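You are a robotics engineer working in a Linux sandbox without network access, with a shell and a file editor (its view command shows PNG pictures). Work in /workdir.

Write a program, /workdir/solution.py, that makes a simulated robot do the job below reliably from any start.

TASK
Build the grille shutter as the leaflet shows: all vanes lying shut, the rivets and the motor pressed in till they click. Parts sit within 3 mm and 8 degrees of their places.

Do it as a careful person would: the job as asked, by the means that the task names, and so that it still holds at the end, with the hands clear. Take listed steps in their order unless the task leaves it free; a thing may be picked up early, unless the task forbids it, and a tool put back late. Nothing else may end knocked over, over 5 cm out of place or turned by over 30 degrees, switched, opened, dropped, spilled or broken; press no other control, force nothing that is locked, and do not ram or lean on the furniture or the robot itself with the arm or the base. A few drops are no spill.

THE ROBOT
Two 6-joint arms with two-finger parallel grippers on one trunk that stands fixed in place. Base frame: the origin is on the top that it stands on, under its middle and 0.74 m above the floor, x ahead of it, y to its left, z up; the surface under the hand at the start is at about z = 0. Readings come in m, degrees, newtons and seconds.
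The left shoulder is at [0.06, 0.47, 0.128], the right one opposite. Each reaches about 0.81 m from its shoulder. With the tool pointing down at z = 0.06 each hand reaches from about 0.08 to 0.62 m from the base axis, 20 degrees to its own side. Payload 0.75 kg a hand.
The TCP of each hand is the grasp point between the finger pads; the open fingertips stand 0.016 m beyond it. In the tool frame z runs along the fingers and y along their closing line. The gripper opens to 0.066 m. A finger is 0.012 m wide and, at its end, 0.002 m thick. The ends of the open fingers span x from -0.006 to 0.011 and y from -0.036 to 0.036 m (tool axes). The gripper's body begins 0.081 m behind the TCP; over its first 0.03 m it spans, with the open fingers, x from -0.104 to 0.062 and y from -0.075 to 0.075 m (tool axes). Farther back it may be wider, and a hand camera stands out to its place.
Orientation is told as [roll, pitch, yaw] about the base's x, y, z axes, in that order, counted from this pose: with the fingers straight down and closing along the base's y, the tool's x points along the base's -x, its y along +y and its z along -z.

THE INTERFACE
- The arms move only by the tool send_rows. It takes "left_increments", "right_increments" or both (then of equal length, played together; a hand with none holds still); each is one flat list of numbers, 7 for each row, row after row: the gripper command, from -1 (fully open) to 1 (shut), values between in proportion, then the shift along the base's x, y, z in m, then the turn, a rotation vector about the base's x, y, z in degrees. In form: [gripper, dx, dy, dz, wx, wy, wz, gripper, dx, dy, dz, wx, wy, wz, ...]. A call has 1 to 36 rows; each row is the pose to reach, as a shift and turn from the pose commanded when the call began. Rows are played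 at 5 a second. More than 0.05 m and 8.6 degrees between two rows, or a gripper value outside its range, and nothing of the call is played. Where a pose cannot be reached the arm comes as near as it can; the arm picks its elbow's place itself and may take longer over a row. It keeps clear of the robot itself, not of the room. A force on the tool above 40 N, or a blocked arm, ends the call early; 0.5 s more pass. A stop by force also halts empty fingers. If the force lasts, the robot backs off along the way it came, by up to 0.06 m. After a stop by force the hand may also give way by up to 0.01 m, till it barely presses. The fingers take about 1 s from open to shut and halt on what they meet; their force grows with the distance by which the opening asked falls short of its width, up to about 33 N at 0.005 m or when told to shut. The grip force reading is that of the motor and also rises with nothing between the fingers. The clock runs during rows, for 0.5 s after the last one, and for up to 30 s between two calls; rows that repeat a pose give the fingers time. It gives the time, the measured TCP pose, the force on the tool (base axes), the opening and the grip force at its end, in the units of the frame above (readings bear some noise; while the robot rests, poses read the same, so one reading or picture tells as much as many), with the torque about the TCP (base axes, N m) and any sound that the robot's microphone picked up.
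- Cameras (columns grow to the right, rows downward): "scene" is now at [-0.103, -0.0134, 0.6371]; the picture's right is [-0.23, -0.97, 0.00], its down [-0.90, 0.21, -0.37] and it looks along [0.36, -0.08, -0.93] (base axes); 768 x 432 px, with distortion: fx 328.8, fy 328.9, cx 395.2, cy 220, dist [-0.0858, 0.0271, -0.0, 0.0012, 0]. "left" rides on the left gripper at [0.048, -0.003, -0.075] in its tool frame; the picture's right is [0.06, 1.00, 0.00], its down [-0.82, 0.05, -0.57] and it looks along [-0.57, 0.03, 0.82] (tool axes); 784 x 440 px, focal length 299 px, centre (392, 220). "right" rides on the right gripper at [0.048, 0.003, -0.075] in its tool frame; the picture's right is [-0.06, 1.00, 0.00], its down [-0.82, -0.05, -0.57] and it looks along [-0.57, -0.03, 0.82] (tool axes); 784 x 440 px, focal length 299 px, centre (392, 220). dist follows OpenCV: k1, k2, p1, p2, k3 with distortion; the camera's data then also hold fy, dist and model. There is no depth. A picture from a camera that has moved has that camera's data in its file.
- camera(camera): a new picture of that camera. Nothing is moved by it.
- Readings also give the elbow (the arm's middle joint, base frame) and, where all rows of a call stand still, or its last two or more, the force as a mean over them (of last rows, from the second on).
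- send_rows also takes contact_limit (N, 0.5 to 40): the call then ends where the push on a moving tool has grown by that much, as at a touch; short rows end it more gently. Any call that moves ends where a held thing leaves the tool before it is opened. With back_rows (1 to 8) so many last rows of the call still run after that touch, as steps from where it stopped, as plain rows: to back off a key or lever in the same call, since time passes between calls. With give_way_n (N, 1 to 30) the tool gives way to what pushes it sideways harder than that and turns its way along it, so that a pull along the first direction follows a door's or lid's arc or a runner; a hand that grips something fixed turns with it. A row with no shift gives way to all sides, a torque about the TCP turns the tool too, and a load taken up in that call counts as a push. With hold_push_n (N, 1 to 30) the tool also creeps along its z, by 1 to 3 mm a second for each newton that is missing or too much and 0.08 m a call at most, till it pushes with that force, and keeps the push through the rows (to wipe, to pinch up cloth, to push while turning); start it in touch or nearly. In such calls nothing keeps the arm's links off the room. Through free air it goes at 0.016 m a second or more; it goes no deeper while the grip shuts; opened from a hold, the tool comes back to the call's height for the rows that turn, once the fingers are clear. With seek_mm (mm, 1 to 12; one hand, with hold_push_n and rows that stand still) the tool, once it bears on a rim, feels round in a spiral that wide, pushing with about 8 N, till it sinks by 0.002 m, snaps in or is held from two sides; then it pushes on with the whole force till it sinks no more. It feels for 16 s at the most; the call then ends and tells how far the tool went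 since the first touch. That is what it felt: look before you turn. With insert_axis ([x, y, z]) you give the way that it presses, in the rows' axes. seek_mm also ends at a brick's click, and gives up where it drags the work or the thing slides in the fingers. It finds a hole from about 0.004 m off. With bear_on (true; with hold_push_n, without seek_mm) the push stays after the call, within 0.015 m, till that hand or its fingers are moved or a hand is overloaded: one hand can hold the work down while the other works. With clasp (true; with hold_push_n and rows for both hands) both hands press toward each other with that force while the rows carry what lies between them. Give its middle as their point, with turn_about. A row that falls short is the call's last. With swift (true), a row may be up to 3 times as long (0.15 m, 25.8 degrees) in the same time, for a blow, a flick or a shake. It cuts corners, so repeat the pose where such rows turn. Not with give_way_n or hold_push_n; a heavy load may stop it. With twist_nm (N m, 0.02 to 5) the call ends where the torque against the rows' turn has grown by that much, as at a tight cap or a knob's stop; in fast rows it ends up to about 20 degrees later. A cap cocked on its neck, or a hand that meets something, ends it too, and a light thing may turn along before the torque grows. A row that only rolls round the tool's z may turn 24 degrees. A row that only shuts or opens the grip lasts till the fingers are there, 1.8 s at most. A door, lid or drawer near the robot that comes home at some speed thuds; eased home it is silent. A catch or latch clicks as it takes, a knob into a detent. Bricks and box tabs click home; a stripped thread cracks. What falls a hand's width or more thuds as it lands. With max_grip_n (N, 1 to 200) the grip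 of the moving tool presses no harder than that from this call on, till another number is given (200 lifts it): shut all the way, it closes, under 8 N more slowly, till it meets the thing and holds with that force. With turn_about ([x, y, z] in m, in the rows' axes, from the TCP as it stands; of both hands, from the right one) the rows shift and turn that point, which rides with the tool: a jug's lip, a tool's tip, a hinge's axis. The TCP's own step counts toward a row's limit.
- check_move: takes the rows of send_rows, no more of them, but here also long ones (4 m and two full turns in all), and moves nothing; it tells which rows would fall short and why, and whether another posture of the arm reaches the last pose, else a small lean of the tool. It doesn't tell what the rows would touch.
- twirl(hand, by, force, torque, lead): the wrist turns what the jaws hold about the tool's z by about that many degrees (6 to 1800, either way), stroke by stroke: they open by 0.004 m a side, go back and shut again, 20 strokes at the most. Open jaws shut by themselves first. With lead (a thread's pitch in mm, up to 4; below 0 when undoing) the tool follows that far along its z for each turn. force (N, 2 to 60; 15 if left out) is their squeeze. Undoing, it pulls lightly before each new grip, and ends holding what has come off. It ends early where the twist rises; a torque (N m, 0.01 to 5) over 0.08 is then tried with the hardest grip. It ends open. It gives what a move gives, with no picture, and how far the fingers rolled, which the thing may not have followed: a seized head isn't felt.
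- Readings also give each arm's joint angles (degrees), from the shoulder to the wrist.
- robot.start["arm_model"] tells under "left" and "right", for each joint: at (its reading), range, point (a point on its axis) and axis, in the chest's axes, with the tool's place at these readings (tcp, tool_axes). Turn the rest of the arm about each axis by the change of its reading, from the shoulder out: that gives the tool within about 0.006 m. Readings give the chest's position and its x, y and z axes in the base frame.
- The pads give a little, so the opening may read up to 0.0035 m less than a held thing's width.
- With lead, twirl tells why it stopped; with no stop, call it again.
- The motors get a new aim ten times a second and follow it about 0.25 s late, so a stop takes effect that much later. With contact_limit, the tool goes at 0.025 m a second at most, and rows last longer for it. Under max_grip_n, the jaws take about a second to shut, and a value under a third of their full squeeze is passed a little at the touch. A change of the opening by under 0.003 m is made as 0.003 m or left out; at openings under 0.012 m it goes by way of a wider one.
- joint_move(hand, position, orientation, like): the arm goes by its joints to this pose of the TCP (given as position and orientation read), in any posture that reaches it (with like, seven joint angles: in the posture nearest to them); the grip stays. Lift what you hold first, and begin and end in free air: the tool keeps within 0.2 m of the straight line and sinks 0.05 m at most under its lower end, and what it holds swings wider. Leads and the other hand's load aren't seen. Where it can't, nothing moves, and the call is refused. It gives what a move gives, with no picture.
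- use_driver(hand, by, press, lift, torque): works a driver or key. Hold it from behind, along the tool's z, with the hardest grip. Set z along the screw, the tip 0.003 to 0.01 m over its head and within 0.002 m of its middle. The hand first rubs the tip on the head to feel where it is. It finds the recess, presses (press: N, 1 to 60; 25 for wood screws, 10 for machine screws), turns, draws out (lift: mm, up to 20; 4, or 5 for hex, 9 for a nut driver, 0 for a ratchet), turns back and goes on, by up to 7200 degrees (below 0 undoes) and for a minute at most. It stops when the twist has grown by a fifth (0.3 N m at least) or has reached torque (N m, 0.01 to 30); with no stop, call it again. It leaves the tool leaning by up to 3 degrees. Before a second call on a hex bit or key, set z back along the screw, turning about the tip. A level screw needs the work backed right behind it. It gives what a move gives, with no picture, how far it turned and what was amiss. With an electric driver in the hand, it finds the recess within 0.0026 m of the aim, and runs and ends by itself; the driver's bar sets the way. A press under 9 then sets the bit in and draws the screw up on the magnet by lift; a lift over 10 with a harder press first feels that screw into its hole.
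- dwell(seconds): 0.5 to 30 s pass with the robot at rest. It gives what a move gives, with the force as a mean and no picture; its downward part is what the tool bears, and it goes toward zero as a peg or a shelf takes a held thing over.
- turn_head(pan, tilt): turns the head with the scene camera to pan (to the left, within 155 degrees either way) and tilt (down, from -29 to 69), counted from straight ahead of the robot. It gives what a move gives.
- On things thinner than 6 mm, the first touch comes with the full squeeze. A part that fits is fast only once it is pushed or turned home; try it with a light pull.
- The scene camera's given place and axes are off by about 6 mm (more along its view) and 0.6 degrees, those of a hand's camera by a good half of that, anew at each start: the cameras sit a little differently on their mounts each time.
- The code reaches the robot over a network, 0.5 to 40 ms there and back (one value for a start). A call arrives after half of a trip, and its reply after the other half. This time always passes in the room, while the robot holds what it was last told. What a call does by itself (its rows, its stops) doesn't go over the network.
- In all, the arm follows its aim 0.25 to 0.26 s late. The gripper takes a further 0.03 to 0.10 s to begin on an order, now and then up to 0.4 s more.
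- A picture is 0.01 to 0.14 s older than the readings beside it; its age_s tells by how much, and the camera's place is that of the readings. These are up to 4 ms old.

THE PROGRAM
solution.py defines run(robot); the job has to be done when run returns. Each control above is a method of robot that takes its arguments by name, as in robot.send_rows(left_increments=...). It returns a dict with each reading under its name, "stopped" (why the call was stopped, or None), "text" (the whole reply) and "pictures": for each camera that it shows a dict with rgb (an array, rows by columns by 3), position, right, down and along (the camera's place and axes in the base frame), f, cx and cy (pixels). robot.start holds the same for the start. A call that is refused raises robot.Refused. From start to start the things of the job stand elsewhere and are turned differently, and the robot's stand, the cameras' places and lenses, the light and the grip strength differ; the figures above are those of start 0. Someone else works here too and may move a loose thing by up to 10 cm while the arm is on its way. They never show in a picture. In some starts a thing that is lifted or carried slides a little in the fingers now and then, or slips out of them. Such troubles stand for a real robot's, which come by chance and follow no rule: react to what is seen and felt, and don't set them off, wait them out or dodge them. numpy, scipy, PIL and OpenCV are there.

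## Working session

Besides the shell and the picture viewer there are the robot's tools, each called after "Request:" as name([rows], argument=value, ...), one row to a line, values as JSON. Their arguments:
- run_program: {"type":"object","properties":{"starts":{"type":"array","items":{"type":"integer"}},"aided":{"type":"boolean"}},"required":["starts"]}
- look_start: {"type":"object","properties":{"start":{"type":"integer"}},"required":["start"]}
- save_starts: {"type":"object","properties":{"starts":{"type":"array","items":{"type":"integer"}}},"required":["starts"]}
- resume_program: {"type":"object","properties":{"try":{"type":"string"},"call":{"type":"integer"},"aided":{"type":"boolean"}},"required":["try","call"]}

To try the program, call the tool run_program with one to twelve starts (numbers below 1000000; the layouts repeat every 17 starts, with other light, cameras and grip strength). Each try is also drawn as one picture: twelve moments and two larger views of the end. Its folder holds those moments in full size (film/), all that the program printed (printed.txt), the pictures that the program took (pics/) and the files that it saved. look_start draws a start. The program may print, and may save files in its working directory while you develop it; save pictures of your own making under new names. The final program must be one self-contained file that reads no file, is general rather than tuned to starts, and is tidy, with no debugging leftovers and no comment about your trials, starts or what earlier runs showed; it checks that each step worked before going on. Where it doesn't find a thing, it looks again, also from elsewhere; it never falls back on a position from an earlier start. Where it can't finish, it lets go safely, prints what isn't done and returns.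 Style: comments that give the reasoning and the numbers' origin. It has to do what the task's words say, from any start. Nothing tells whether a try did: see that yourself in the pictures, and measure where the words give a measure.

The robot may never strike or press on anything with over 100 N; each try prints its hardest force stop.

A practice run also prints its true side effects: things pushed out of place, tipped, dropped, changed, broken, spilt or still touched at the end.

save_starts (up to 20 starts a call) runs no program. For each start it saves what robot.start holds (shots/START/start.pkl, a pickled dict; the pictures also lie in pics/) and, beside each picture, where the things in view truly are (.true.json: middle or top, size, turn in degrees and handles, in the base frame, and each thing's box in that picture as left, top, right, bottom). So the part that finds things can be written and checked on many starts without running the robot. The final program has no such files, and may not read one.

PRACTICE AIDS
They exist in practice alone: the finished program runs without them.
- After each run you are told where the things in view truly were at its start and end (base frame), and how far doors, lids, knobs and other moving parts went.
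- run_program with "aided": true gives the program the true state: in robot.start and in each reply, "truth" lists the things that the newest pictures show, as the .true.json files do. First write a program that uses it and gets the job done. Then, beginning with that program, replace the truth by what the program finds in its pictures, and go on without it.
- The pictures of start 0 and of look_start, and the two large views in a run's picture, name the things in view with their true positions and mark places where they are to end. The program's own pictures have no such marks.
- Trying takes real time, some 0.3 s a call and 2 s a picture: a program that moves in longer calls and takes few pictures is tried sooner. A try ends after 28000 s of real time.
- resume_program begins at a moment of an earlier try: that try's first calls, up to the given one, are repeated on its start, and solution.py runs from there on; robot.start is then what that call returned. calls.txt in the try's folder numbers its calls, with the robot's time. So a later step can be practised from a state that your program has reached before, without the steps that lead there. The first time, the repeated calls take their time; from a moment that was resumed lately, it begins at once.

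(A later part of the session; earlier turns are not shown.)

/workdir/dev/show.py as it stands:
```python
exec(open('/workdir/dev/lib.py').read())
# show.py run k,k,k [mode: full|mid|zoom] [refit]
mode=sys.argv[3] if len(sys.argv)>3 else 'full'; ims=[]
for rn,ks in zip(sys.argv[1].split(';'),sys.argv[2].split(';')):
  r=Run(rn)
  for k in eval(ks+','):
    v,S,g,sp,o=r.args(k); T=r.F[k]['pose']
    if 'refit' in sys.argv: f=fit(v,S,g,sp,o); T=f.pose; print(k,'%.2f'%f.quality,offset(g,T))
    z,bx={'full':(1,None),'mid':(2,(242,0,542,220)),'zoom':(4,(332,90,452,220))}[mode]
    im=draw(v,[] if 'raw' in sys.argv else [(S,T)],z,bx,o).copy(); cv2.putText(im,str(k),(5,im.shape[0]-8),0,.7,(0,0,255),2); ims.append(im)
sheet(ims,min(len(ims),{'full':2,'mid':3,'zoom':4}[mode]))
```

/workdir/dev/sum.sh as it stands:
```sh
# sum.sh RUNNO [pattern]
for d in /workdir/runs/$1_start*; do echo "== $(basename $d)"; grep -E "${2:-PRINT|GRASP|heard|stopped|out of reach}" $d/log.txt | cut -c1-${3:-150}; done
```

Request:
run_program(starts=[1,2,3,5,6,8,9,10,11,13])

```text
start 1: the program ran to its end; ended at 570 s after 469 calls; force stops 0; side effects: none; picture: runs/020_start1/film.png
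truly, at the start (base frame, m): shutter frame middle [0.218, -0.047, 0.015], turned -104.0 degrees; drive vane middle [0.273, 0.145, 0.009], turned -96.0 degrees; shutter vane middle [0.271, 0.232, 0.009], turned -85.0 degrees; shutter vane middle [0.04, 0.138, 0.009], turned -98.0 degrees; shutter vane middle [0.048, 0.24, 0.009], turned -69.0 degrees; keeper bar middle [0.078, -0.176, 0.006], turned -92.0 degrees; keeper bar middle [0.138, -0.303, 0.006], turned -92.0 degrees; push rivet middle [0.198, -0.281, 0.022], turned -85.0 degrees; push rivet middle [0.202, -0.325, 0.022], turned -85.0 degrees; shutter motor middle [0.336, -0.25, 0.018], turned -104.0 degrees; leaflet middle [0.484, 0.012, 0.133], turned -85.0 degrees; rivet holder middle [0.2, -0.303, 0.013], turned -85.0 degrees; parts bin middle [0.49, -0.55, 0.063], turned -87.0 degrees; parts bin middle [0.49, 0.45, 0.063], turned -93.0 degrees
truly, at the end (base frame, m): shutter frame middle [0.219, -0.046, 0.015], turned -104.0 degrees; drive vane middle [0.222, 0.019, 0.02], turned -104.0 degrees; shutter vane middle [0.184, -0.108, 0.02], turned -104.0 degrees; shutter vane middle [0.204, -0.022, 0.02], turned -104.0 degrees; shutter vane middle [0.195, -0.065, 0.02], turned -104.0 degrees; keeper bar middle [0.263, -0.044, 0.026], turned -104.0 degrees; keeper bar middle [0.052, -0.34, 0.006], turned -94.0 degrees; push rivet middle [0.198, -0.281, 0.022], turned -85.0 degrees; push rivet middle [0.202, -0.325, 0.022], turned -85.0 degrees; shutter motor middle [0.336, -0.25, 0.018], turned -104.0 degrees; rivet holder middle [0.2, -0.303, 0.013], turned -85.0 degrees; parts bin middle [0.49, 0.45, 0.063], turned -93.0 degrees; parts bin middle [0.49, -0.55, 0.063], turned -87.0 degrees; leaflet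 middle [0.484, 0.012, 0.133], turned -85.0 degrees
Trying the near keeper bar again: the keeper bar is no longer where it lay
Trying the near keeper bar again: the right hand does not get to its place
Trying the near keeper bar again: the right hand does not get to its place
Trying the near keeper bar again: the right hand does not get to its place
Trying the near keeper bar again: the right hand does not get to its place
Trying the near keeper bar again: the right hand does not get to its place
Trying the near keeper bar again: the right hand does not get to its place
Trying the near keeper bar again: the keeper bar is no longer where it lay
Giving up: the near keeper bar could not be fitted
Not done: the near keeper bar, the far rivet, the near rivet, the motor
calls 469 cpu 86

start 2: the program ran to its end; ended at 578 s after 520 calls; force stops 0; side effects: none; picture: runs/020_start2/film.png
truly, at the start (base frame, m): shutter frame middle [0.207, -0.071, 0.015], turned -93.0 degrees; drive vane middle [0.287, 0.12, 0.009], turned -115.0 degrees; shutter vane middle [0.294, 0.248, 0.009], turned -102.0 degrees; shutter vane middle [0.015, 0.156, 0.009], turned -80.0 degrees; shutter vane middle [0.027, 0.248, 0.009], turned -77.0 degrees; keeper bar middle [0.004, -0.309, 0.006], turned -56.0 degrees; keeper bar middle [0.136, -0.283, 0.006], turned -79.0 degrees; push rivet middle [0.209, -0.23, 0.022], turned -81.0 degrees; push rivet middle [0.216, -0.273, 0.022], turned -81.0 degrees; shutter motor middle [0.338, -0.273, 0.018], turned -76.0 degrees; leaflet middle [0.495, -0.14, 0.133], turned -89.0 degrees; rivet holder middle [0.213, -0.251, 0.013], turned -81.0 degrees; parts bin middle [0.49, 0.45, 0.063], turned -93.0 degrees
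truly, at the end (base frame, m): shutter frame middle [0.209, -0.053, 0.015], turned -101.0 degrees; drive vane middle [0.21, 0.013, 0.02], turned -101.0 degrees; shutter vane middle [0.177, -0.115, 0.02], turned -101.0 degrees; shutter vane middle [0.186, -0.072, 0.02], turned -101.0 degrees; shutter vane middle [0.195, -0.029, 0.02], turned -101.0 degrees; keeper bar middle [0.132, -0.024, 0.026], turned 79.0 degrees; keeper bar middle [0.253, -0.048, 0.026], turned -101.0 degrees; push rivet middle [0.132, -0.024, 0.028], turned -55.0 degrees; push rivet middle [0.253, -0.048, 0.028], turned -55.0 degrees; shutter motor middle [0.298, 0.01, 0.022], turned -102.0 degrees; rivet holder middle [0.212, -0.251, 0.013], turned -81.0 degrees; parts bin middle [0.49, 0.45, 0.063], turned -93.0 degrees; leaflet middle [0.495, -0.14, 0.133], turned -89.0 degrees; parts bin middle [0.49, -0.55, 0.063], turned -87.0 degrees
Trying grey vane 1 again: the vane is no longer where it lay
Not done: grey vane 2
calls 520 cpu 67

start 3: the program ran to its end; ended at 567 s after 500 calls; force stops 0; side effects: none; picture: runs/020_start3/film.png
truly, at the start (base frame, m): shutter frame middle [0.222, -0.038, 0.015], turned -112.0 degrees; drive vane middle [0.234, 0.138, 0.009], turned -96.0 degrees; shutter vane middle [0.303, 0.228, 0.009], turned -84.0 degrees; shutter vane middle [0.023, 0.153, 0.009], turned -87.0 degrees; shutter vane middle [0.124, 0.274, 0.009], turned -123.0 degrees; keeper bar middle [0.013, -0.241, 0.006], turned -116.0 degrees; keeper bar middle [0.138, -0.28, 0.006], turned -83.0 degrees; push rivet middle [0.207, -0.277, 0.022], turned -74.0 degrees; push rivet middle [0.218, -0.32, 0.022], turned -74.0 degrees; shutter motor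 middle [0.286, -0.239, 0.018], turned -92.0 degrees; leaflet middle [0.47, -0.078, 0.133], turned -93.0 degrees; rivet holder middle [0.213, -0.298, 0.013], turned -74.0 degrees; parts bin middle [0.49, 0.45, 0.063], turned -93.0 degrees
truly, at the end (base frame, m): shutter frame middle [0.222, -0.039, 0.015], turned -112.0 degrees; drive vane middle [0.234, 0.026, 0.02], turned -112.0 degrees; shutter vane middle [0.21, -0.013, 0.02], turned -112.0 degrees; shutter vane middle [0.194, -0.054, 0.02], turned -112.0 degrees; shutter vane middle [0.178, -0.095, 0.02], turned -112.0 degrees; keeper bar middle [0.151, 0.004, 0.026], turned -112.0 degrees; keeper bar middle [0.266, -0.043, 0.026], turned -112.0 degrees; push rivet middle [0.266, -0.043, 0.028], turned -58.0 degrees; push rivet middle [0.151, 0.004, 0.028], turned -58.0 degrees; shutter motor middle [0.321, 0.006, 0.022], turned -112.0 degrees; rivet holder middle [0.212, -0.298, 0.013], turned -74.0 degrees; parts bin middle [0.49, 0.45, 0.063], turned -93.0 degrees; parts bin middle [0.49, -0.55, 0.063], turned -87.0 degrees; leaflet middle [0.47, -0.078, 0.133], turned -93.0 degrees
Trying the near keeper bar again: it has not stayed in its seat
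The shutter is built.
calls 500 cpu 69

start 5: the program ran to its end; ended at 1358 s after 1229 calls; force stops 0; side effects: none; picture: runs/020_start5/film.png
truly, at the start (base frame, m): shutter frame middle [0.192, -0.033, 0.015], turned -72.0 degrees; drive vane middle [0.25, 0.147, 0.009], turned -83.0 degrees; shutter vane middle [0.328, 0.245, 0.009], turned -81.0 degrees; shutter vane middle [0.051, 0.171, 0.009], turned -93.0 degrees; shutter vane middle [0.016, 0.261, 0.009], turned -110.0 degrees; keeper bar middle [-0.013, -0.293, 0.006], turned -100.0 degrees; keeper bar middle [0.102, -0.28, 0.006], turned -119.0 degrees; push rivet middle [0.202, -0.287, 0.022], turned -95.0 degrees; push rivet middle [0.199, -0.331, 0.022], turned -95.0 degrees; shutter motor middle [0.282, -0.253, 0.018], turned -87.0 degrees; leaflet middle [0.472, -0.054, 0.133], turned -93.0 degrees; rivet holder middle [0.201, -0.309, 0.013], turned -95.0 degrees
truly, at the end (base frame, m): shutter frame middle [0.23, -0.032, 0.015], turned -82.0 degrees; drive vane middle [0.207, 0.029, 0.02], turned -82.0 degrees; shutter vane middle [0.213, -0.059, 0.02], turned -82.0 degrees; shutter vane middle [0.219, -0.013, 0.025], turned -82.0 degrees; shutter vane middle [0.22, -0.101, 0.02], turned -82.0 degrees; keeper bar middle [0.29, -0.153, 0.021], turned -78.0 degrees; keeper bar middle [0.14, -0.154, 0.006], turned -72.0 degrees; push rivet middle [0.202, -0.287, 0.022], turned -95.0 degrees; push rivet middle [0.199, -0.331, 0.022], turned -95.0 degrees; shutter motor middle [0.282, -0.253, 0.018], turned -87.0 degrees; rivet holder middle [0.201, -0.309, 0.013], turned -95.0 degrees; parts bin middle [0.49, 0.45, 0.063], turned -93.0 degrees; parts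 bin middle [0.49, -0.55, 0.063], turned -87.0 degrees; leaflet middle [0.472, -0.054, 0.133], turned -93.0 degrees
Trying grey vane 1 again: stopped in row 5 (left hand): the held thing left the tool; the commanded pose is now the measured one
Trying grey vane 2 again: stopped in row 9 (left hand): the held thing left the tool; the commanded pose is now the measured one
Trying the near keeper bar again: it has not stayed in its seat
Trying grey vane 3 again: the frame is not where it was
Trying the far keeper bar again: stopped in row 7 (right hand): the held thing left the tool; the commanded pose is now the measured one
Trying the far keeper bar again: the right hand does not get to its place
Trying the near keeper bar again: the right hand does not get to its place
Trying the near keeper bar again: it has not stayed in its seat
Trying the near keeper bar again: the vane is no longer where it lay
Trying grey vane 2 again: the left hand does not get to its place
Trying grey vane 2 again: the frame is not where it was
Trying grey vane 1 again: the frame is not where it was
Trying grey vane 1 again: the frame is not where it was
Trying grey vane 1 again: the frame is not where it was
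Trying grey vane 1 again: the frame is not where it was
Trying grey vane 1 again: the frame is not where it was
Giving up: grey vane 1 could not be fitted
Not done: grey vane 1, grey vane 2, grey vane 3, the far keeper bar, the near keeper bar, the far rivet, the near rivet, the motor
calls 1229 cpu 152

start 6: the program ran to its end; ended at 1151 s after 1113 calls; force stops 0; side effects: none; picture: runs/020_start6/film.png
truly, at the start (base frame, m): shutter frame middle [0.178, -0.076, 0.015], turned -101.0 degrees; drive vane middle [0.251, 0.13, 0.009], turned -90.0 degrees; shutter vane middle [0.229, 0.251, 0.009], turned -123.0 degrees; shutter vane middle [0.027, 0.129, 0.009], turned -108.0 degrees; shutter vane middle [0.048, 0.261, 0.009], turned -86.0 degrees; keeper bar middle [0.007, -0.298, 0.006], turned -65.0 degrees; keeper bar middle [0.102, -0.327, 0.006], turned -99.0 degrees; push rivet middle [0.223, -0.262, 0.022], turned -114.0 degrees; push rivet middle [0.206, -0.302, 0.022], turned -114.0 degrees; shutter motor middle [0.331, -0.212, 0.018], turned -78.0 degrees; leaflet middle [0.486, -0.071, 0.133], turned -86.0 degrees; rivet holder middle [0.214, -0.282, 0.013], turned -114.0 degrees; parts bin middle [0.49, -0.55, 0.063], turned -87.0 degrees
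truly, at the end (base frame, m): shutter frame middle [0.192, -0.075, 0.015], turned -119.0 degrees; drive vane middle [0.211, -0.012, 0.02], turned -119.0 degrees; shutter vane middle [0.143, -0.126, 0.02], turned -119.0 degrees; shutter vane middle [0.184, -0.048, 0.02], turned -119.0 degrees; shutter vane middle [0.163, -0.086, 0.02], turned -119.0 degrees; keeper bar middle [0.235, -0.084, 0.026], turned -118.0 degrees; keeper bar middle [0.126, -0.024, 0.026], turned -119.0 degrees; push rivet middle [0.126, -0.024, 0.028], turned -62.0 degrees; push rivet middle [0.235, -0.084, 0.028], turned -117.0 degrees; shutter motor middle [0.277, -0.082, 0.024], turned -109.0 degrees; rivet holder middle [0.215, -0.281, 0.013], turned -114.0 degrees; parts bin middle [0.49, 0.45, 0.063], turned -93.0 degrees; parts bin middle [0.49, -0.55, 0.063], turned -87.0 degrees; leaflet middle [0.486, -0.071, 0.133], turned -86.0 degrees
Trying the motor again: stopped in row 11 (right hand): the held thing left the tool; the commanded pose is now the measured one
Trying the motor again: the left hand does not get to its place
Trying grey vane 2 again: the frame is nowhere to be seen
Trying grey vane 2 again: the frame is nowhere to be seen
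Trying grey vane 2 again: the frame is nowhere to be seen
Trying grey vane 2 again: the frame is nowhere to be seen
Trying grey vane 2 again: the frame is nowhere to be seen
Trying grey vane 2 again: the frame is nowhere to be seen
Trying grey vane 2 again: the frame is nowhere to be seen
Giving up: grey vane 2 could not be fitted
Not done: grey vane 2, grey vane 3, the motor
calls 1113 cpu 202

start 8: the program ran to its end; ended at 620 s after 581 calls; force stops 0; side effects: none; picture: runs/020_start8/film.png
truly, at the start (base frame, m): shutter frame middle [0.18, -0.068, 0.015], turned -84.0 degrees; drive vane middle [0.179, 0.144, 0.009], turned -90.0 degrees; shutter vane middle [0.278, 0.271, 0.009], turned -85.0 degrees; shutter vane middle [0.016, 0.151, 0.009], turned -88.0 degrees; shutter vane middle [0.064, 0.283, 0.009], turned -74.0 degrees; keeper bar middle [-0.002, -0.286, 0.006], turned -102.0 degrees; keeper bar middle [0.115, -0.322, 0.006], turned -79.0 degrees; push rivet middle [0.213, -0.277, 0.022], turned -116.0 degrees; push rivet middle [0.194, -0.316, 0.022], turned -116.0 degrees; shutter motor middle [0.308, -0.272, 0.018], turned -115.0 degrees; leaflet middle [0.469, 0.037, 0.133], turned -91.0 degrees; rivet holder middle [0.204, -0.296, 0.013], turned -116.0 degrees; parts bin middle [0.49, 0.45, 0.063], turned -93.0 degrees
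truly, at the end (base frame, m): shutter frame middle [0.19, -0.049, 0.015], turned -97.0 degrees; drive vane middle [0.185, 0.016, 0.02], turned -97.0 degrees; shutter vane middle [0.162, -0.113, 0.02], turned -97.0 degrees; shutter vane middle [0.174, -0.027, 0.02], turned -97.0 degrees; shutter vane middle [0.167, -0.07, 0.02], turned -97.0 degrees; keeper bar middle [0.233, -0.041, 0.026], turned -97.0 degrees; keeper bar middle [0.11, -0.025, 0.026], turned -97.0 degrees; push rivet middle [0.233, -0.041, 0.028], turned -91.0 degrees; push rivet middle [0.11, -0.025, 0.028], turned -85.0 degrees; shutter motor middle [0.274, 0.02, 0.022], turned -97.0 degrees; rivet holder middle [0.204, -0.295, 0.013], turned -116.0 degrees; parts bin middle [0.49, 0.45, 0.063], turned -93.0 degrees; parts bin middle [0.49, -0.55, 0.063], turned -87.0 degrees; leaflet middle [0.469, 0.037, 0.133], turned -91.0 degrees
Trying the drive vane again: the drive vane is no longer where it lay
The shutter is built.
calls 581 cpu 73

start 9: the program ran to its end; ended at 548 s after 480 calls; force stops 0; side effects: none; picture: runs/020_start9/film.png
truly, at the start (base frame, m): shutter frame middle [0.171, -0.016, 0.015], turned -91.0 degrees; drive vane middle [0.26, 0.15, 0.009], turned -78.0 degrees; shutter vane middle [0.226, 0.279, 0.009], turned -104.0 degrees; shutter vane middle [0.039, 0.156, 0.009], turned -87.0 degrees; shutter vane middle [0.063, 0.266, 0.009], turned -116.0 degrees; keeper bar middle [0.01, -0.284, 0.006], turned -69.0 degrees; keeper bar middle [0.104, -0.244, 0.006], turned -103.0 degrees; push rivet middle [0.185, -0.249, 0.022], turned -89.0 degrees; push rivet middle [0.185, -0.293, 0.022], turned -89.0 degrees; shutter motor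 middle [0.333, -0.297, 0.018], turned -74.0 degrees; leaflet middle [0.468, 0.028, 0.133], turned -89.0 degrees; rivet holder middle [0.185, -0.271, 0.013], turned -89.0 degrees; parts bin middle [0.49, 0.45, 0.063], turned -93.0 degrees; parts bin middle [0.49, -0.55, 0.063], turned -87.0 degrees
truly, at the end (base frame, m): shutter frame middle [0.198, -0.015, 0.015], turned -91.0 degrees; drive vane middle [0.186, 0.049, 0.02], turned -91.0 degrees; shutter vane middle [0.177, -0.083, 0.02], turned -91.0 degrees; shutter vane middle [0.178, 0.005, 0.02], turned -91.0 degrees; shutter vane middle [0.178, -0.039, 0.02], turned -91.0 degrees; keeper bar middle [0.116, -0.001, 0.026], turned -91.0 degrees; keeper bar middle [0.24, -0.003, 0.026], turned -91.0 degrees; push rivet middle [0.116, -0.001, 0.028], turned -144.0 degrees; push rivet middle [0.24, -0.003, 0.028], turned -79.0 degrees; shutter motor middle [0.273, 0.063, 0.022], turned -91.0 degrees; rivet holder middle [0.185, -0.271, 0.013], turned -90.0 degrees; parts bin middle [0.49, 0.45, 0.063], turned -93.0 degrees; parts bin middle [0.49, -0.55, 0.063], turned -87.0 degrees; leaflet middle [0.468, 0.028, 0.133], turned -89.0 degrees
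Trying the drive vane again: stopped in row 6 (left hand): the held thing left the tool; the commanded pose is now the measured one
The shutter is built.
calls 480 cpu 70

start 10: the program ran to its end; ended at 699 s after 628 calls; force stops 0; side effects: none; picture: runs/020_start10/film.png
truly, at the start (base frame, m): shutter frame middle [0.21, -0.015, 0.015], turned -84.0 degrees; drive vane middle [0.312, 0.178, 0.009], turned -94.0 degrees; shutter vane middle [0.295, 0.254, 0.009], turned -79.0 degrees; shutter vane middle [0.051, 0.167, 0.009], turned -97.0 degrees; shutter vane middle [0.034, 0.268, 0.009], turned -77.0 degrees; keeper bar middle [-0.039, -0.175, 0.006], turned -98.0 degrees; keeper bar middle [0.1, -0.23, 0.006], turned -114.0 degrees; push rivet middle [0.199, -0.223, 0.022], turned -74.0 degrees; push rivet middle [0.211, -0.265, 0.022], turned -74.0 degrees; shutter motor middle [0.304, -0.297, 0.018], turned -81.0 degrees; leaflet middle [0.472, -0.123, 0.133], turned -97.0 degrees; rivet holder middle [0.205, -0.244, 0.013], turned -74.0 degrees; parts bin middle [0.49, 0.45, 0.063], turned -93.0 degrees; parts bin middle [0.49, -0.55, 0.063], turned -87.0 degrees
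truly, at the end (base frame, m): shutter frame middle [0.209, -0.021, 0.015], turned -83.0 degrees; drive vane middle [0.189, 0.041, 0.02], turned -83.0 degrees; shutter vane middle [0.193, -0.047, 0.02], turned -83.0 degrees; shutter vane middle [0.188, -0.003, 0.02], turned -83.0 degrees; shutter vane middle [0.198, -0.09, 0.02], turned -83.0 degrees; keeper bar middle [0.127, -0.019, 0.026], turned -83.0 degrees; keeper bar middle [0.249, -0.002, 0.026], turned -83.0 degrees; push rivet middle [0.25, -0.003, 0.028], turned -73.0 degrees; push rivet middle [0.126, -0.018, 0.028], turned -30.0 degrees; shutter motor middle [0.273, 0.067, 0.022], turned -83.0 degrees; rivet holder middle [0.206, -0.244, 0.013], turned -74.0 degrees; parts bin middle [0.49, 0.45, 0.063], turned -93.0 degrees; leaflet middle [0.472, -0.123, 0.133], turned -97.0 degrees; parts bin middle [0.49, -0.55, 0.063], turned -87.0 degrees
Trying the motor again: it does not go into its seat
The shutter is built.
calls 628 cpu 81

start 11: the program ran to its end; ended at 347 s after 305 calls; force stops 0; side effects: none; picture: runs/020_start11/film.png
truly, at the start (base frame, m): shutter frame middle [0.189, -0.074, 0.015], turned -93.0 degrees; drive vane middle [0.239, 0.147, 0.009], turned -56.0 degrees; shutter vane middle [0.226, 0.285, 0.009], turned -109.0 degrees; shutter vane middle [0.03, 0.12, 0.009], turned -104.0 degrees; shutter vane middle [0.026, 0.233, 0.009], turned -109.0 degrees; keeper bar middle [0.042, -0.212, 0.006], turned -91.0 degrees; keeper bar middle [0.116, -0.323, 0.006], turned -95.0 degrees; push rivet middle [0.183, -0.267, 0.022], turned -84.0 degrees; push rivet middle [0.188, -0.311, 0.022], turned -84.0 degrees; shutter motor middle [0.28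, -0.313, 0.018], turned -55.0 degrees; leaflet middle [0.486, -0.135, 0.133], turned -85.0 degrees; rivet holder middle [0.185, -0.289, 0.013], turned -84.0 degrees; parts bin middle [0.49, -0.55, 0.063], turned -87.0 degrees
truly, at the end (base frame, m): shutter frame middle [0.192, -0.052, 0.015], turned -105.0 degrees; drive vane middle [0.197, 0.012, 0.02], turned -105.0 degrees; shutter vane middle [0.154, -0.113, 0.02], turned -105.0 degrees; shutter vane middle [0.178, -0.028, 0.02], turned -105.0 degrees; shutter vane middle [0.167, -0.07, 0.02], turned -105.0 degrees; keeper bar middle [0.237, -0.051, 0.026], turned -105.0 degrees; keeper bar middle [0.116, -0.018, 0.026], turned -105.0 degrees; push rivet middle [0.183, -0.267, 0.022], turned -84.0 degrees; push rivet middle [0.188, -0.311, 0.022], turned -84.0 degrees; shutter motor middle [0.28, -0.313, 0.018], turned -55.0 degrees; rivet holder middle [0.185, -0.289, 0.013], turned -84.0 degrees; parts bin middle [0.49, 0.45, 0.063], turned -93.0 degrees; leaflet middle [0.486, -0.135, 0.133], turned -85.0 degrees
Trying the far rivet again: a pose is beyond the right arm's joint limits
Trying the far rivet again: a pose is beyond the right arm's joint limits
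Trying the far rivet again: a pose is beyond the right arm's joint limits
Trying the far rivet again: a pose is beyond the right arm's joint limits
Trying the far rivet again: a pose is beyond the right arm's joint limits
Trying the far rivet again: a pose is beyond the right arm's joint limits
Trying the far rivet again: a pose is beyond the right arm's joint limits
Trying the far rivet again: a pose is beyond the right arm's joint limits
Giving up: the far rivet could not be fitted
try: _run(_R(robot))
         ~~~~^^^^^^^^^^^
  File "solution.py", line 1356, in run
    job.let_go()
    ~~~~~~~~~~^^
  File "solution.py", line 1300, in let_go
    arm.lift(40)
    ~~~~~~~~^^^^
  File "solution.py", line 737, in lift
    self.move(self.drawn_in(raised(self.tool, millimetres)), stride=8)
    ~~~~~~~~~^^^^^^^^^^^^^^^^^^^^^^^^^^^^^^^^^^^^^^^^^^^^^^^^^^^^^^^^^
  File "solution.py", line 688, in move
    self.follow(self.path(targets, stride), 0)
                ~~~~~~~~~^^^^^^^^^^^^^^^^^
  File "solution.py", line 668, in path
    path.append(self.joints_for(between(here, target, (k + 1) / count), path[-1]))
                ~~~~~~~~~~~~~~~^^^^^^^^^^^^^^^^^^^^^^^^^^^^^^^^^^^^^^^^^^^^^^^^^^
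  File "solution.py", line 629, in joints_for
    raise Setback(f"a pose is beyond the {self.side} arm's joint limits")
<run_path>.Setback: a pose is beyond the right arm's joint limits

calls 305 cpu 44

start 13: the program ran to its end; ended at 967 s after 779 calls; force stops 0; side effects: none; picture: runs/020_start13/film.png
truly, at the start (base frame, m): shutter frame middle [0.2, -0.035, 0.015], turned -121.0 degrees; drive vane middle [0.216, 0.174, 0.009], turned -91.0 degrees; shutter vane middle [0.289, 0.271, 0.009], turned -63.0 degrees; shutter vane middle [0.038, 0.166, 0.009], turned -91.0 degrees; shutter vane middle [0.103, 0.247, 0.009], turned -90.0 degrees; keeper bar middle [-0.012, -0.305, 0.006], turned -107.0 degrees; keeper bar middle [0.109, -0.271, 0.006], turned -96.0 degrees; push rivet middle [0.205, -0.223, 0.022], turned -95.0 degrees; push rivet middle [0.202, -0.267, 0.022], turned -95.0 degrees; shutter motor middle [0.284, -0.255, 0.018], turned -68.0 degrees; leaflet middle [0.467, -0.016, 0.133], turned -86.0 degrees; rivet holder middle [0.203, -0.245, 0.013], turned -95.0 degrees; parts bin middle [0.49, 0.45, 0.063], turned -93.0 degrees
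truly, at the end (base frame, m): shutter frame middle [0.202, -0.035, 0.015], turned -120.0 degrees; drive vane middle [0.223, 0.026, 0.02], turned -120.0 degrees; shutter vane middle [0.173, -0.046, 0.02], turned -120.0 degrees; shutter vane middle [0.195, -0.008, 0.02], turned -120.0 degrees; shutter vane middle [0.151, -0.085, 0.02], turned -120.0 degrees; keeper bar middle [-0.02, -0.305, 0.008], turned -95.0 degrees; keeper bar middle [0.245, -0.046, 0.026], turned -120.0 degrees; push rivet middle [0.205, -0.223, 0.022], turned -95.0 degrees; push rivet middle [0.202, -0.267, 0.022], turned -95.0 degrees; shutter motor middle [0.284, -0.255, 0.018], turned -68.0 degrees; rivet holder middle [0.203, -0.245, 0.013], turned -95.0 degrees; parts bin middle [0.49, 0.45, 0.063], turned -93.0 degrees; parts bin middle [0.49, -0.55, 0.063], turned -87.0 degrees; leaflet middle [0.474, -0.018, 0.133], turned -87.0 degrees
Trying the near keeper bar again: stopped in row 7 (right hand): the held thing left the tool; the commanded pose is now the measured one
Trying the near keeper bar again: the keeper bar is no longer where it lay
Trying the near keeper bar again: the keeper bar is no longer where it lay
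Trying the near keeper bar again: the keeper bar is no longer where it lay
Trying the near keeper bar again: the keeper bar is no longer where it lay
Trying the near keeper bar again: it has not stayed in its seat
Trying the near keeper bar again: the keeper bar is no longer where it lay
Giving up: the near keeper bar could not be fitted
Not done: the near keeper bar, the far rivet, the near rivet, the motor
calls 779 cpu 125
```

```bash
cd /workdir; sh dev/sum.sh 020 "SEAT inspect.*False|GRASP frame|GRASP.*(left|right) [1-9]|out of reach"
```

```text
== 020_start1
== 020_start10
  GRASP frame right 0 [193. -21.   0.] -85
== 020_start11
  GRASP frame right 0 [168. -73.   0.] -93
== 020_start13
  SEAT inspect<fit_part<advance the near keeper bar False q0.98 [ 0.4  3.2  1.2 -0.  -0.4  0.1]
  SEAT inspect<review<build grey vane 2 False q0.54 [-0.2 -1.   0.1  0.1  2.  -0.2]
  SEAT inspect<review<build the far keeper bar False q0.16 [-1.8 -2.4  1.  -0.  -7.9 -5.8]
== 020_start2
  GRASP frame right 0 [179. -70.   0.] -93
  SEAT inspect<review<build grey vane 2 False q0.42 [-0.7  0.8  1.  -0.2  1.3 -0.1]
== 020_start3
  SEAT inspect<fit_part<advance the near keeper bar False q0.89 [ 0.6  3.4  0.1 -0.1  0.1 -0.1]
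== 020_start5
  GRASP frame right 0 [223. -17.   0.] -73
  SEAT inspect<fit_part<advance the near keeper bar False q0.91 [ 0.2  2.9 -0.  -0.5  0.1 -0. ]
  SEAT inspect<review<build grey vane 2 False q0.37 [-0.8  0.3  0.3 -0.2  3.2 -0.1]
  SEAT inspect<review<build grey vane 3 False q0.49 [ 0.5 -0.1  1.2  0.1  2.7 -0.3]
  SEAT inspect<review<build the far keeper bar False q0.26 [ 3.8 -3.9 -4.6  0.9 -1.7  0.7]
  GRASP keeper bar left 13 [76.  2. -2.] -92
  SEAT inspect<fit_part<advance the near keeper bar False q0.90 [-0.1  3.4  0.2 -0.5  0.1 -0.1]
  SEAT inspect<review<build grey vane 2 False q0.45 [-0.3  0.4  0.7  0.2  3.4 -0.5]
  SEAT inspect<review<build grey vane 3 False q0.42 [ 0.3  1.2  1.7  0.9  3.1 -1.2]
  SEAT inspect<review<build grey vane 1 False q0.46 [-0.3  1.   0.6 -0.  -3.4 -0.4]
  SEAT inspect<review<build the far keeper bar False q0.28 [1.9 2.4 0.7 0.9 2.2 0.8]
  SEAT inspect<review<build grey vane 1 False q0.35 [-2.5  0.9  4.8  3.6  4.2  1.6]
  SEAT inspect<review<build the drive vane False q0.54 [ 0.2 -0.6  0.4  0.3  1.8 -1.2]
== 020_start6
  GRASP frame right 0 [151. -72.   0.] -101
  GRASP frame right 8 [163. -77.  -0.] -120
  GRASP keeper bar right 1 [  94. -325.   -0.] -99
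  SEAT inspect<review<build grey vane 2 False q0.44 [ 0.4  0.2  1.6 -1.4  1.9  0.2]
  SEAT inspect<review<build grey vane 3 False q0.00 [0. 0. 0. 0. 0. 0.]
  GRASP vane left 12 [159. -97.   9.] 60
== 020_start8
  GRASP frame right 0 [166. -73.   0.] -84
  GRASP keeper bar right 1 [ 121. -322.    1.] -78
== 020_start9
  GRASP frame right 0 [139. -19.   0.] -92
```

```bash
cd /workdir
grep -B14 "SEAT inspect<fit_part<advance the near keeper bar False" runs/020_start3/log.txt | cut -c1-150; echo; grep -m1 -B14 "PRINT" runs/020_start11/log.txt | cut -c1-170; echo;  grep -A22 -m1 "PRINT" runs/020_start1/log.txt | grep -v "inspect" | cut -c1-150 | tail -5; grep -B12 -m1 "does not get" runs/020_start1/log.txt | cut -c1-170
```

```text
c287 t316 r follow<settle<insert 1 [145.9  -2.5  50.4] [-0.5  0.1 67.8] F [-0.4, -4.0, 0.6] w15.1 31.0 
c288 t317 r follow<settle<insert 1 [145.3  -0.9  50.4] [-0.2 -0.2 68.1] F [0.7, -0.1, 1.3] w15.1 30.7 
c289 t318 r follow<settle<insert 1 [145.9  -1.5  49.1] [-0.3 -0.2 68.1] F [-0.4, 2.7, 1.4] w15.1 30.8 
c290 t318 r follow<settle<insert 1 [146.5  -1.6  50.9] [-0.5 -0.1 67.6] F [-0.7, -5.0, -0.7] w15.1 31.4 
c291 t320 r follow<lower<insert 3 [145.8  -1.   41.9] [-0.3  0.1 68.1] F [-0.4, 0.7, 1.8] w15.1 31.3 
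c292 t320 r follow<lower<insert 1 [145.1  -1.5  39.1] [-0.   0.5 67.9] F [-2.3, -1.7, 3.5] w15.1 30.9 
   F87 pic293 measure_load<insert<fit_part keeper bar q0.99 d [ 0.02  0.02  0.03  0.06  0.02 -0.02] at [146.95   3.07  20.44] -111.9
c294 t322 r fingers<release<fit_part 3 [145.4  -2.6  37.4] [-0.1  0.9 67.8] F [-1.0, -3.2, 0.6] w24.1 0.1 
c295 t323 r follow<move<lift 4 [145.9  -1.5  60.6] [-0.1  0.9 67.7] F [0.7, 0.7, -3.5] w24.1 0.1 
c296 t324 r follow<move<lift 3 [146.2  -0.6  79.5] [-0.1  0.7 67.4] F [-0.4, 0.3, -3.5] w65.8 0.0 
c297 t326 r follow<move<travel 3 [171.   -9.   78.8] [-0.   0.9 67. ] F [1.8, 7.8, -0.3] w65.8 0.2 
c298 t326 r rest<travel<go 1 [171.   -9.   78.9] [-0.   0.9 67.2] F [1.1, 6.4, -1.3] w65.8 0.0 
   F88 pic299 track_frame<fit_part<advance frame q0.58 d [-0.45 -4.26 -0.56 -0.13  0.1   0.13] at [195.93 -32.06   0.07] -111.8
   F89 pic299 inspect<fit_part<advance keeper bar q0.89 d [ 0.64  3.44  0.13 -0.13  0.14 -0.09] at [146.97   3.01  20.02] -111.9
  SEAT inspect<fit_part<advance the near keeper bar False q0.89 [ 0.6  3.4  0.1 -0.1  0.1 -0.1]

c294 t338 r follow<settle<insert 1 [114.7 -17.3  49.7] [-0.2 33.3 74.9] F [-2.0, -11.1, -0.1] w15.1 33.1 
c295 t339 r follow<settle<insert 1 [114.  -18.4  46. ] [-0.  33.7 75.1] F [-2.0, -9.9, -0.4] w15.1 32.8 
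c296 t339 r follow<settle<insert 1 [114.  -16.3  48.5] [ 0.2 33.4 75.3] F [-1.5, -11.3, -1.2] w15.1 32.9 
c297 t340 r follow<lower<insert 3 [113.7 -17.1  39.2] [ 0.1 33.2 75.3] F [0.4, 2.3, 2.4] w15.1 33.1 
c298 t341 r follow<lower<insert 1 [113.7 -16.6  36.9] [ 0.1 33.8 75.3] F [-0.8, -13.7, 2.6] w15.1 32.9 
   F90 pic299 measure_load<insert<fit_part keeper bar q1.00 d [-0.01  0.04  0.07  0.18  0.12 -0.01] at [113.67 -17.52  19.08] -105.0
c300 t343 r fingers<release<fit_part 3 [114.5 -15.7  36. ] [-0.1 33.4 75.3] F [1.1, 0.9, 1.1] w24.1 0.0 
c301 t344 r follow<move<lift 4 [111.6 -20.9  59.9] [ 0.4 35.7 75.4] F [1.0, 3.7, -2.5] w24.1 0.1 
c302 t345 r follow<move<lift 3 [108.3 -26.9  78.5] [ 0.9 37.8 75.6] F [0.5, 0.2, -3.3] w65.9 0.0 
c303 t346 r follow<move<travel 3 [131.2 -40.6  78.9] [ 1.2 40.3 74.9] F [2.7, 13.2, -0.3] w65.9 0.2 
c304 t347 r rest<travel<go 1 [131.2 -40.7  78.9] [ 1.2 40.3 74.9] F [1.8, 13.5, -0.3] w65.9 0.0 
   F91 pic305 track_frame<fit_part<advance frame q0.45 d [-0.32 -1.18  1.31  0.38  0.2   0.53] at [168.96 -47.86   0.5 ] -104.6
   F92 pic305 inspect<fit_part<advance keeper bar q0.96 d [-0.25 -0.83  0.04 -4.56 -0.11  0.08] at [113.24 -17.34  18.48] -105.0
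  SEAT inspect<fit_part<advance the near keeper bar True q0.96 [-0.3 -0.8  0.  -4.6 -0.1  0.1]
PRINT Trying the far rivet again: a pose is beyond the right arm's joint limits

c288 t332 r follow<move<travel 20 [ 260.7 -360.6  201.8] [0.5 0.4 0.2] F [4.1, 2.6, 2.7] w66.0 0.1 
c289 t332 r rest<travel<park 1 [ 260.6 -360.7  201.7] [0.5 0.4 0.2] F [4.1, 2.2, 2.1] w66.0 0.0 
  SURVEY 290 keeper bar [('0.55', 282.0, -50.0, -105), ('0.49', 62.0, -294.0, -98), ('0.35', 390.0, 132.0, -90), ('0.27', 54.0, -250.0, -82)]
c292 t338 r follow<move<travel 16 [280.6 -55.7  89.7] [-0.5 -0.  75.1] F [0.4, 0.1, 2.0] w66.0 0.0 
c293 t339 r rest<travel<go 1 [280.6 -55.8  89.1] [-0.6 -0.  75.1] F [0.6, 0.9, 2.2] w66.0 0.0 
  SEAT fit_part<advance<build the near keeper bar False q1.00 [ -3.7 120.8 -12.6   1.5   0.    0.1]
  GRASP keeper bar right 0 [258. -44.   7.] -105
c297 t341 r follow<move<travel 3 [252.5 -46.9  96. ] [-1.7  0.3 75.8] F [0.6, 0.8, 1.0] w66.0 0.1 
c298 t342 r rest<travel<go 1 [252.5 -47.   95.8] [-1.7  0.3 75.8] F [1.7, 1.4, 1.9] w66.0 0.0 
c299 t342 r follow<move<grasp 2 [257.2 -49.1  47.8] [-1.6  0.  75.3] F [-0.3, 1.8, 2.1] w36.0 0.1 
c300 t343 r follow<settle<grasp 1 [256.6 -48.9  44.9] [-1.5 -0.3 75. ] F [-0.4, 0.5, 2.6] w36.0 0.1 
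   F91 pic301 fit_loose<grasp<fit_part keeper bar q1.00 d [ 0.    2.43 -0.02 -0.01 -0.   -0.03] at [260.34 -44.28   7.11] -104.8
c302 t344 r follow<move<grasp 3 [260.8 -49.1  30.4] [-1.5 -0.4 75.1] F [0.0, 0.7, 7.4] w30.0 0.7 
c303 t345 r follow<settle<grasp 1 [260.7 -48.9  30.4] [-1.9 -0.4 75.1] F [0.6, -4.3, 11.5] w30.0 0.1 
c304 t346 r follow<settle<grasp 1 [260.6 -48.8  30.4] [-1.8 -0.4 75.1] F [-1.2, -4.4, 10.8] w29.7 0.0 
c305 t347 r follow<settle<grasp 1 [260.6 -48.7  30.3] [-1.8 -0.4 75.2] F [0.4, -3.2, 17.9] w29.7 0.0 
c306 t348 r follow<settle<grasp 1 [260.5 -48.7  30.2] [-1.5 -0.3 75.2] F [-1.2, -8.2, 17.9] w29.5 0.1 
PRINT Trying the near keeper bar again: the right hand does not get to its place
```

```bash
cd /workdir; cp -r src dev/src_v3; awk '/GRASP motor/{n++} n==1' runs/020_start10/log.txt | grep -E "lower|F[0-9]+ " | cut -c1-150 | sed -n '2,20p'; awk '/GRASP keeper/{n++} n==2' runs/020_start11/log.txt | grep -E "measure_load" | cut -c1-150 | head -7
```

```text
   F121 pic440 measure_load<insert<fit_part motor q0.65 d [ 0.08 -0.12  0.36  0.08 -0.06 -0.2 ] at [235.63  61.08  57.17] -83.5
   F122 pic440 measure_load<insert<fit_part motor q0.65 d [ 0.09 -0.13  0.37  0.08 -0.07 -0.21] at [235.62  61.07  57.18] -83.5
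   F123 pic440 measure_load<insert<fit_part motor q0.65 d [ 0.1  -0.14  0.37  0.07 -0.1  -0.21] at [235.62  61.05  57.18] -83.5
   F124 pic440 track_frame<insert<fit_part frame q0.86 d [-0.69  0.19  0.64  0.02 -0.03 -0.36] at [192.96 -26.15  -0.11] -84.1
   F125 pic443 measure_load<insert<fit_part motor q0.68 d [-0.09 -0.23  0.08 -0.57  0.12  0.11] at [273.3   61.75  22.01] -84.2
   F126 pic443 measure_load<insert<fit_part motor q0.69 d [-0.09 -0.27  0.09 -0.62  0.12  0.11] at [273.26  61.75  22.01] -84.2
   F127 pic443 measure_load<insert<fit_part motor q0.69 d [-0.1  -0.27  0.09 -0.62  0.13  0.11] at [273.26  61.75  22.01] -84.2
   F128 pic443 track_frame<insert<fit_part frame q1.00 d [ 0.02 -0.14  0.1   0.01  0.   -0.02] at [192.82 -26.18  -0.01] -84.2
c452 t503 r follow<lower<insert 2 [274.7  65.   50.2] [ 0.2 -0.7  6.1] F [4.7, 13.4, 1.6] w43.0 25.7 
c453 t504 r follow<lower<insert 1 [274.8  65.2  50.2] [ 0.5 -0.8  6.2] F [3.5, 13.1, 4.0] w43.0 25.8 
   F129 pic454 measure_load<insert<fit_part motor q0.71 d [-0.06  0.09 -0.03  0.1   0.12  0.04] at [271.38  65.26  17.1 ] -83.9
   F130 pic454 measure_load<insert<fit_part motor q0.73 d [-0.07  0.09 -0.03  0.11  0.13  0.05] at [271.39  65.27  17.1 ] -83.8
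   F131 pic454 measure_load<insert<fit_part motor q0.72 d [-0.06  0.09 -0.03  0.11  0.12  0.05] at [271.39  65.26  17.1 ] -83.8
   F132 pic458 measure_load<insert<fit_part motor q0.63 d [ 0.13 -0.   -0.03 -0.04 -0.2  -0.13] at [234.77  58.65  51.66] -83.9
   F133 pic458 measure_load<insert<fit_part motor q0.64 d [ 0.13 -0.01 -0.03 -0.04 -0.21 -0.14] at [234.76  58.65  51.66] -83.9
   F134 pic458 measure_load<insert<fit_part motor q0.64 d [ 0.14 -0.01 -0.03 -0.05 -0.22 -0.15] at [234.76  58.64  51.66] -83.9
   F135 pic458 track_frame<insert<fit_part frame q0.93 d [ 0.25  0.37 -0.2   0.07  0.01 -0.07] at [193.21 -26.4   -0.22] -84.2
   F136 pic463 measure_load<insert<fit_part motor q0.72 d [-0.05 -0.08  0.03 -0.08  0.05  0.05] at [272.35  62.27  23.39] -84.2
   F137 pic463 measure_load<insert<fit_part motor q0.72 d [-0.06 -0.09  0.04 -0.09  0.06  0.06] at [272.34  62.27  23.4 ] -84.2
   F85 pic289 measure_load<insert<fit_part keeper bar q0.41 d [ 1.2  -0.08 -1.3   0.05  0.34  0.73] at [136.   -24.56  66.97] -104.2
   F86 pic289 measure_load<insert<fit_part keeper bar q0.93 d [-4.1   0.06  4.09  0.01 32.88 -0.45] at [137.43 -19.48  72.39] -105.0
   F88 pic293 measure_load<insert<fit_part keeper bar q1.00 d [ 0.17  0.04 -0.1   0.06  0.43  0.  ] at [114.23 -18.48  34.08] -105.2
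   F90 pic299 measure_load<insert<fit_part keeper bar q1.00 d [-0.01  0.04  0.07  0.18  0.12 -0.01] at [113.67 -17.52  19.08] -105.0
```

```bash
cd /workdir; awk '/GRASP motor/{n++} n>=1' runs/020_start10/log.txt | grep -B1 -E "lower<insert" | cut -c1-110 | grep -v "^--"; python dev/show.py 020_start10 125,129,128 mid
```

```text
c451 t502 r follow<settle<insert 1 [275.6  64.1  54.4] [-0.3 -0.9  5.9] F [-1.6, -5.6, -1.4] w43.0 26.1 
c452 t503 r follow<lower<insert 2 [274.7  65.   50.2] [ 0.2 -0.7  6.1] F [4.7, 13.4, 1.6] w43.0 25.7 
c453 t504 r follow<lower<insert 1 [274.8  65.2  50.2] [ 0.5 -0.8  6.2] F [3.5, 13.1, 4.0] w43.0 25.8 
c465 t514 r follow<settle<insert 1 [276.   64.1  53. ] [ 0.2 -0.8  6.3] F [-3.3, -8.2, -2.3] w43.0 25.5 
c466 t515 r follow<lower<insert 2 [276.2  64.5  50.3] [ 0.2 -0.8  6.2] F [0.9, 4.3, 3.1] w43.0 25.8 
c467 t516 r follow<lower<insert 2 [276.3  65.1  49.9] [ 0.7 -1.   6.1] F [3.8, 9.4, 7.8] w43.0 26.6 
c487 t532 r follow<settle<insert 1 [274.7  63.   51.3] [ 0.4 -0.4  6. ] F [-2.4, -6.8, -1.0] w43.0 26.6 
c488 t533 r follow<lower<insert 4 [274.4  65.3  49.9] [ 1.1 -1.2  6. ] F [3.1, 7.1, 10.2] w43.0 25.8 
c509 t550 r follow<settle<insert 1 [274.7  63.9  53.6] [ 0.2 -0.8  6.4] F [0.6, 2.6, 1.0] w43.0 25.5 
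c510 t551 r follow<lower<insert 2 [274.8  64.3  50.3] [ 0.5 -0.9  6.6] F [0.9, 1.4, 3.3] w43.0 26.0 
c511 t552 r follow<lower<insert 2 [274.7  65.8  50.4] [ 0.4 -1.2  6.7] F [-4.9, -11.4, 2.0] w43.0 25.7 
c527 t565 r follow<settle<insert 1 [274.5  64.6  53.8] [-0.4 -1.3  6.3] F [-0.1, -0.5, -0.5] w43.0 25.9 
c528 t566 r follow<lower<insert 2 [274.3  66.5  49.9] [ 0.4 -1.   6.3] F [3.8, 10.9, 7.3] w43.0 25.5 
c529 t567 r follow<lower<insert 1 [274.4  65.8  49.9] [ 0.4 -1.   6. ] F [3.7, 8.9, 8.0] w43.0 25.9 
c543 t578 r follow<settle<insert 1 [274.6  63.1  51.4] [ 0.1 -0.9  6.3] F [-0.2, 2.0, 1.5] w43.0 26.2 
c544 t580 r follow<lower<insert 4 [274.8  65.4  49.8] [ 0.9 -1.2  6.4] F [3.0, 6.6, 12.6] w43.0 25.6 
c597 t654 r follow<settle<insert 1 [273.7  63.9  51.2] [-0.6  0.1  6.7] F [1.6, 4.8, 0.6] w43.0 25.7 
c598 t656 r follow<lower<insert 4 [273.3  63.6  38.4] [-0.3  0.3  6.4] F [5.1, 15.4, -2.1] w43.0 26.0 
```

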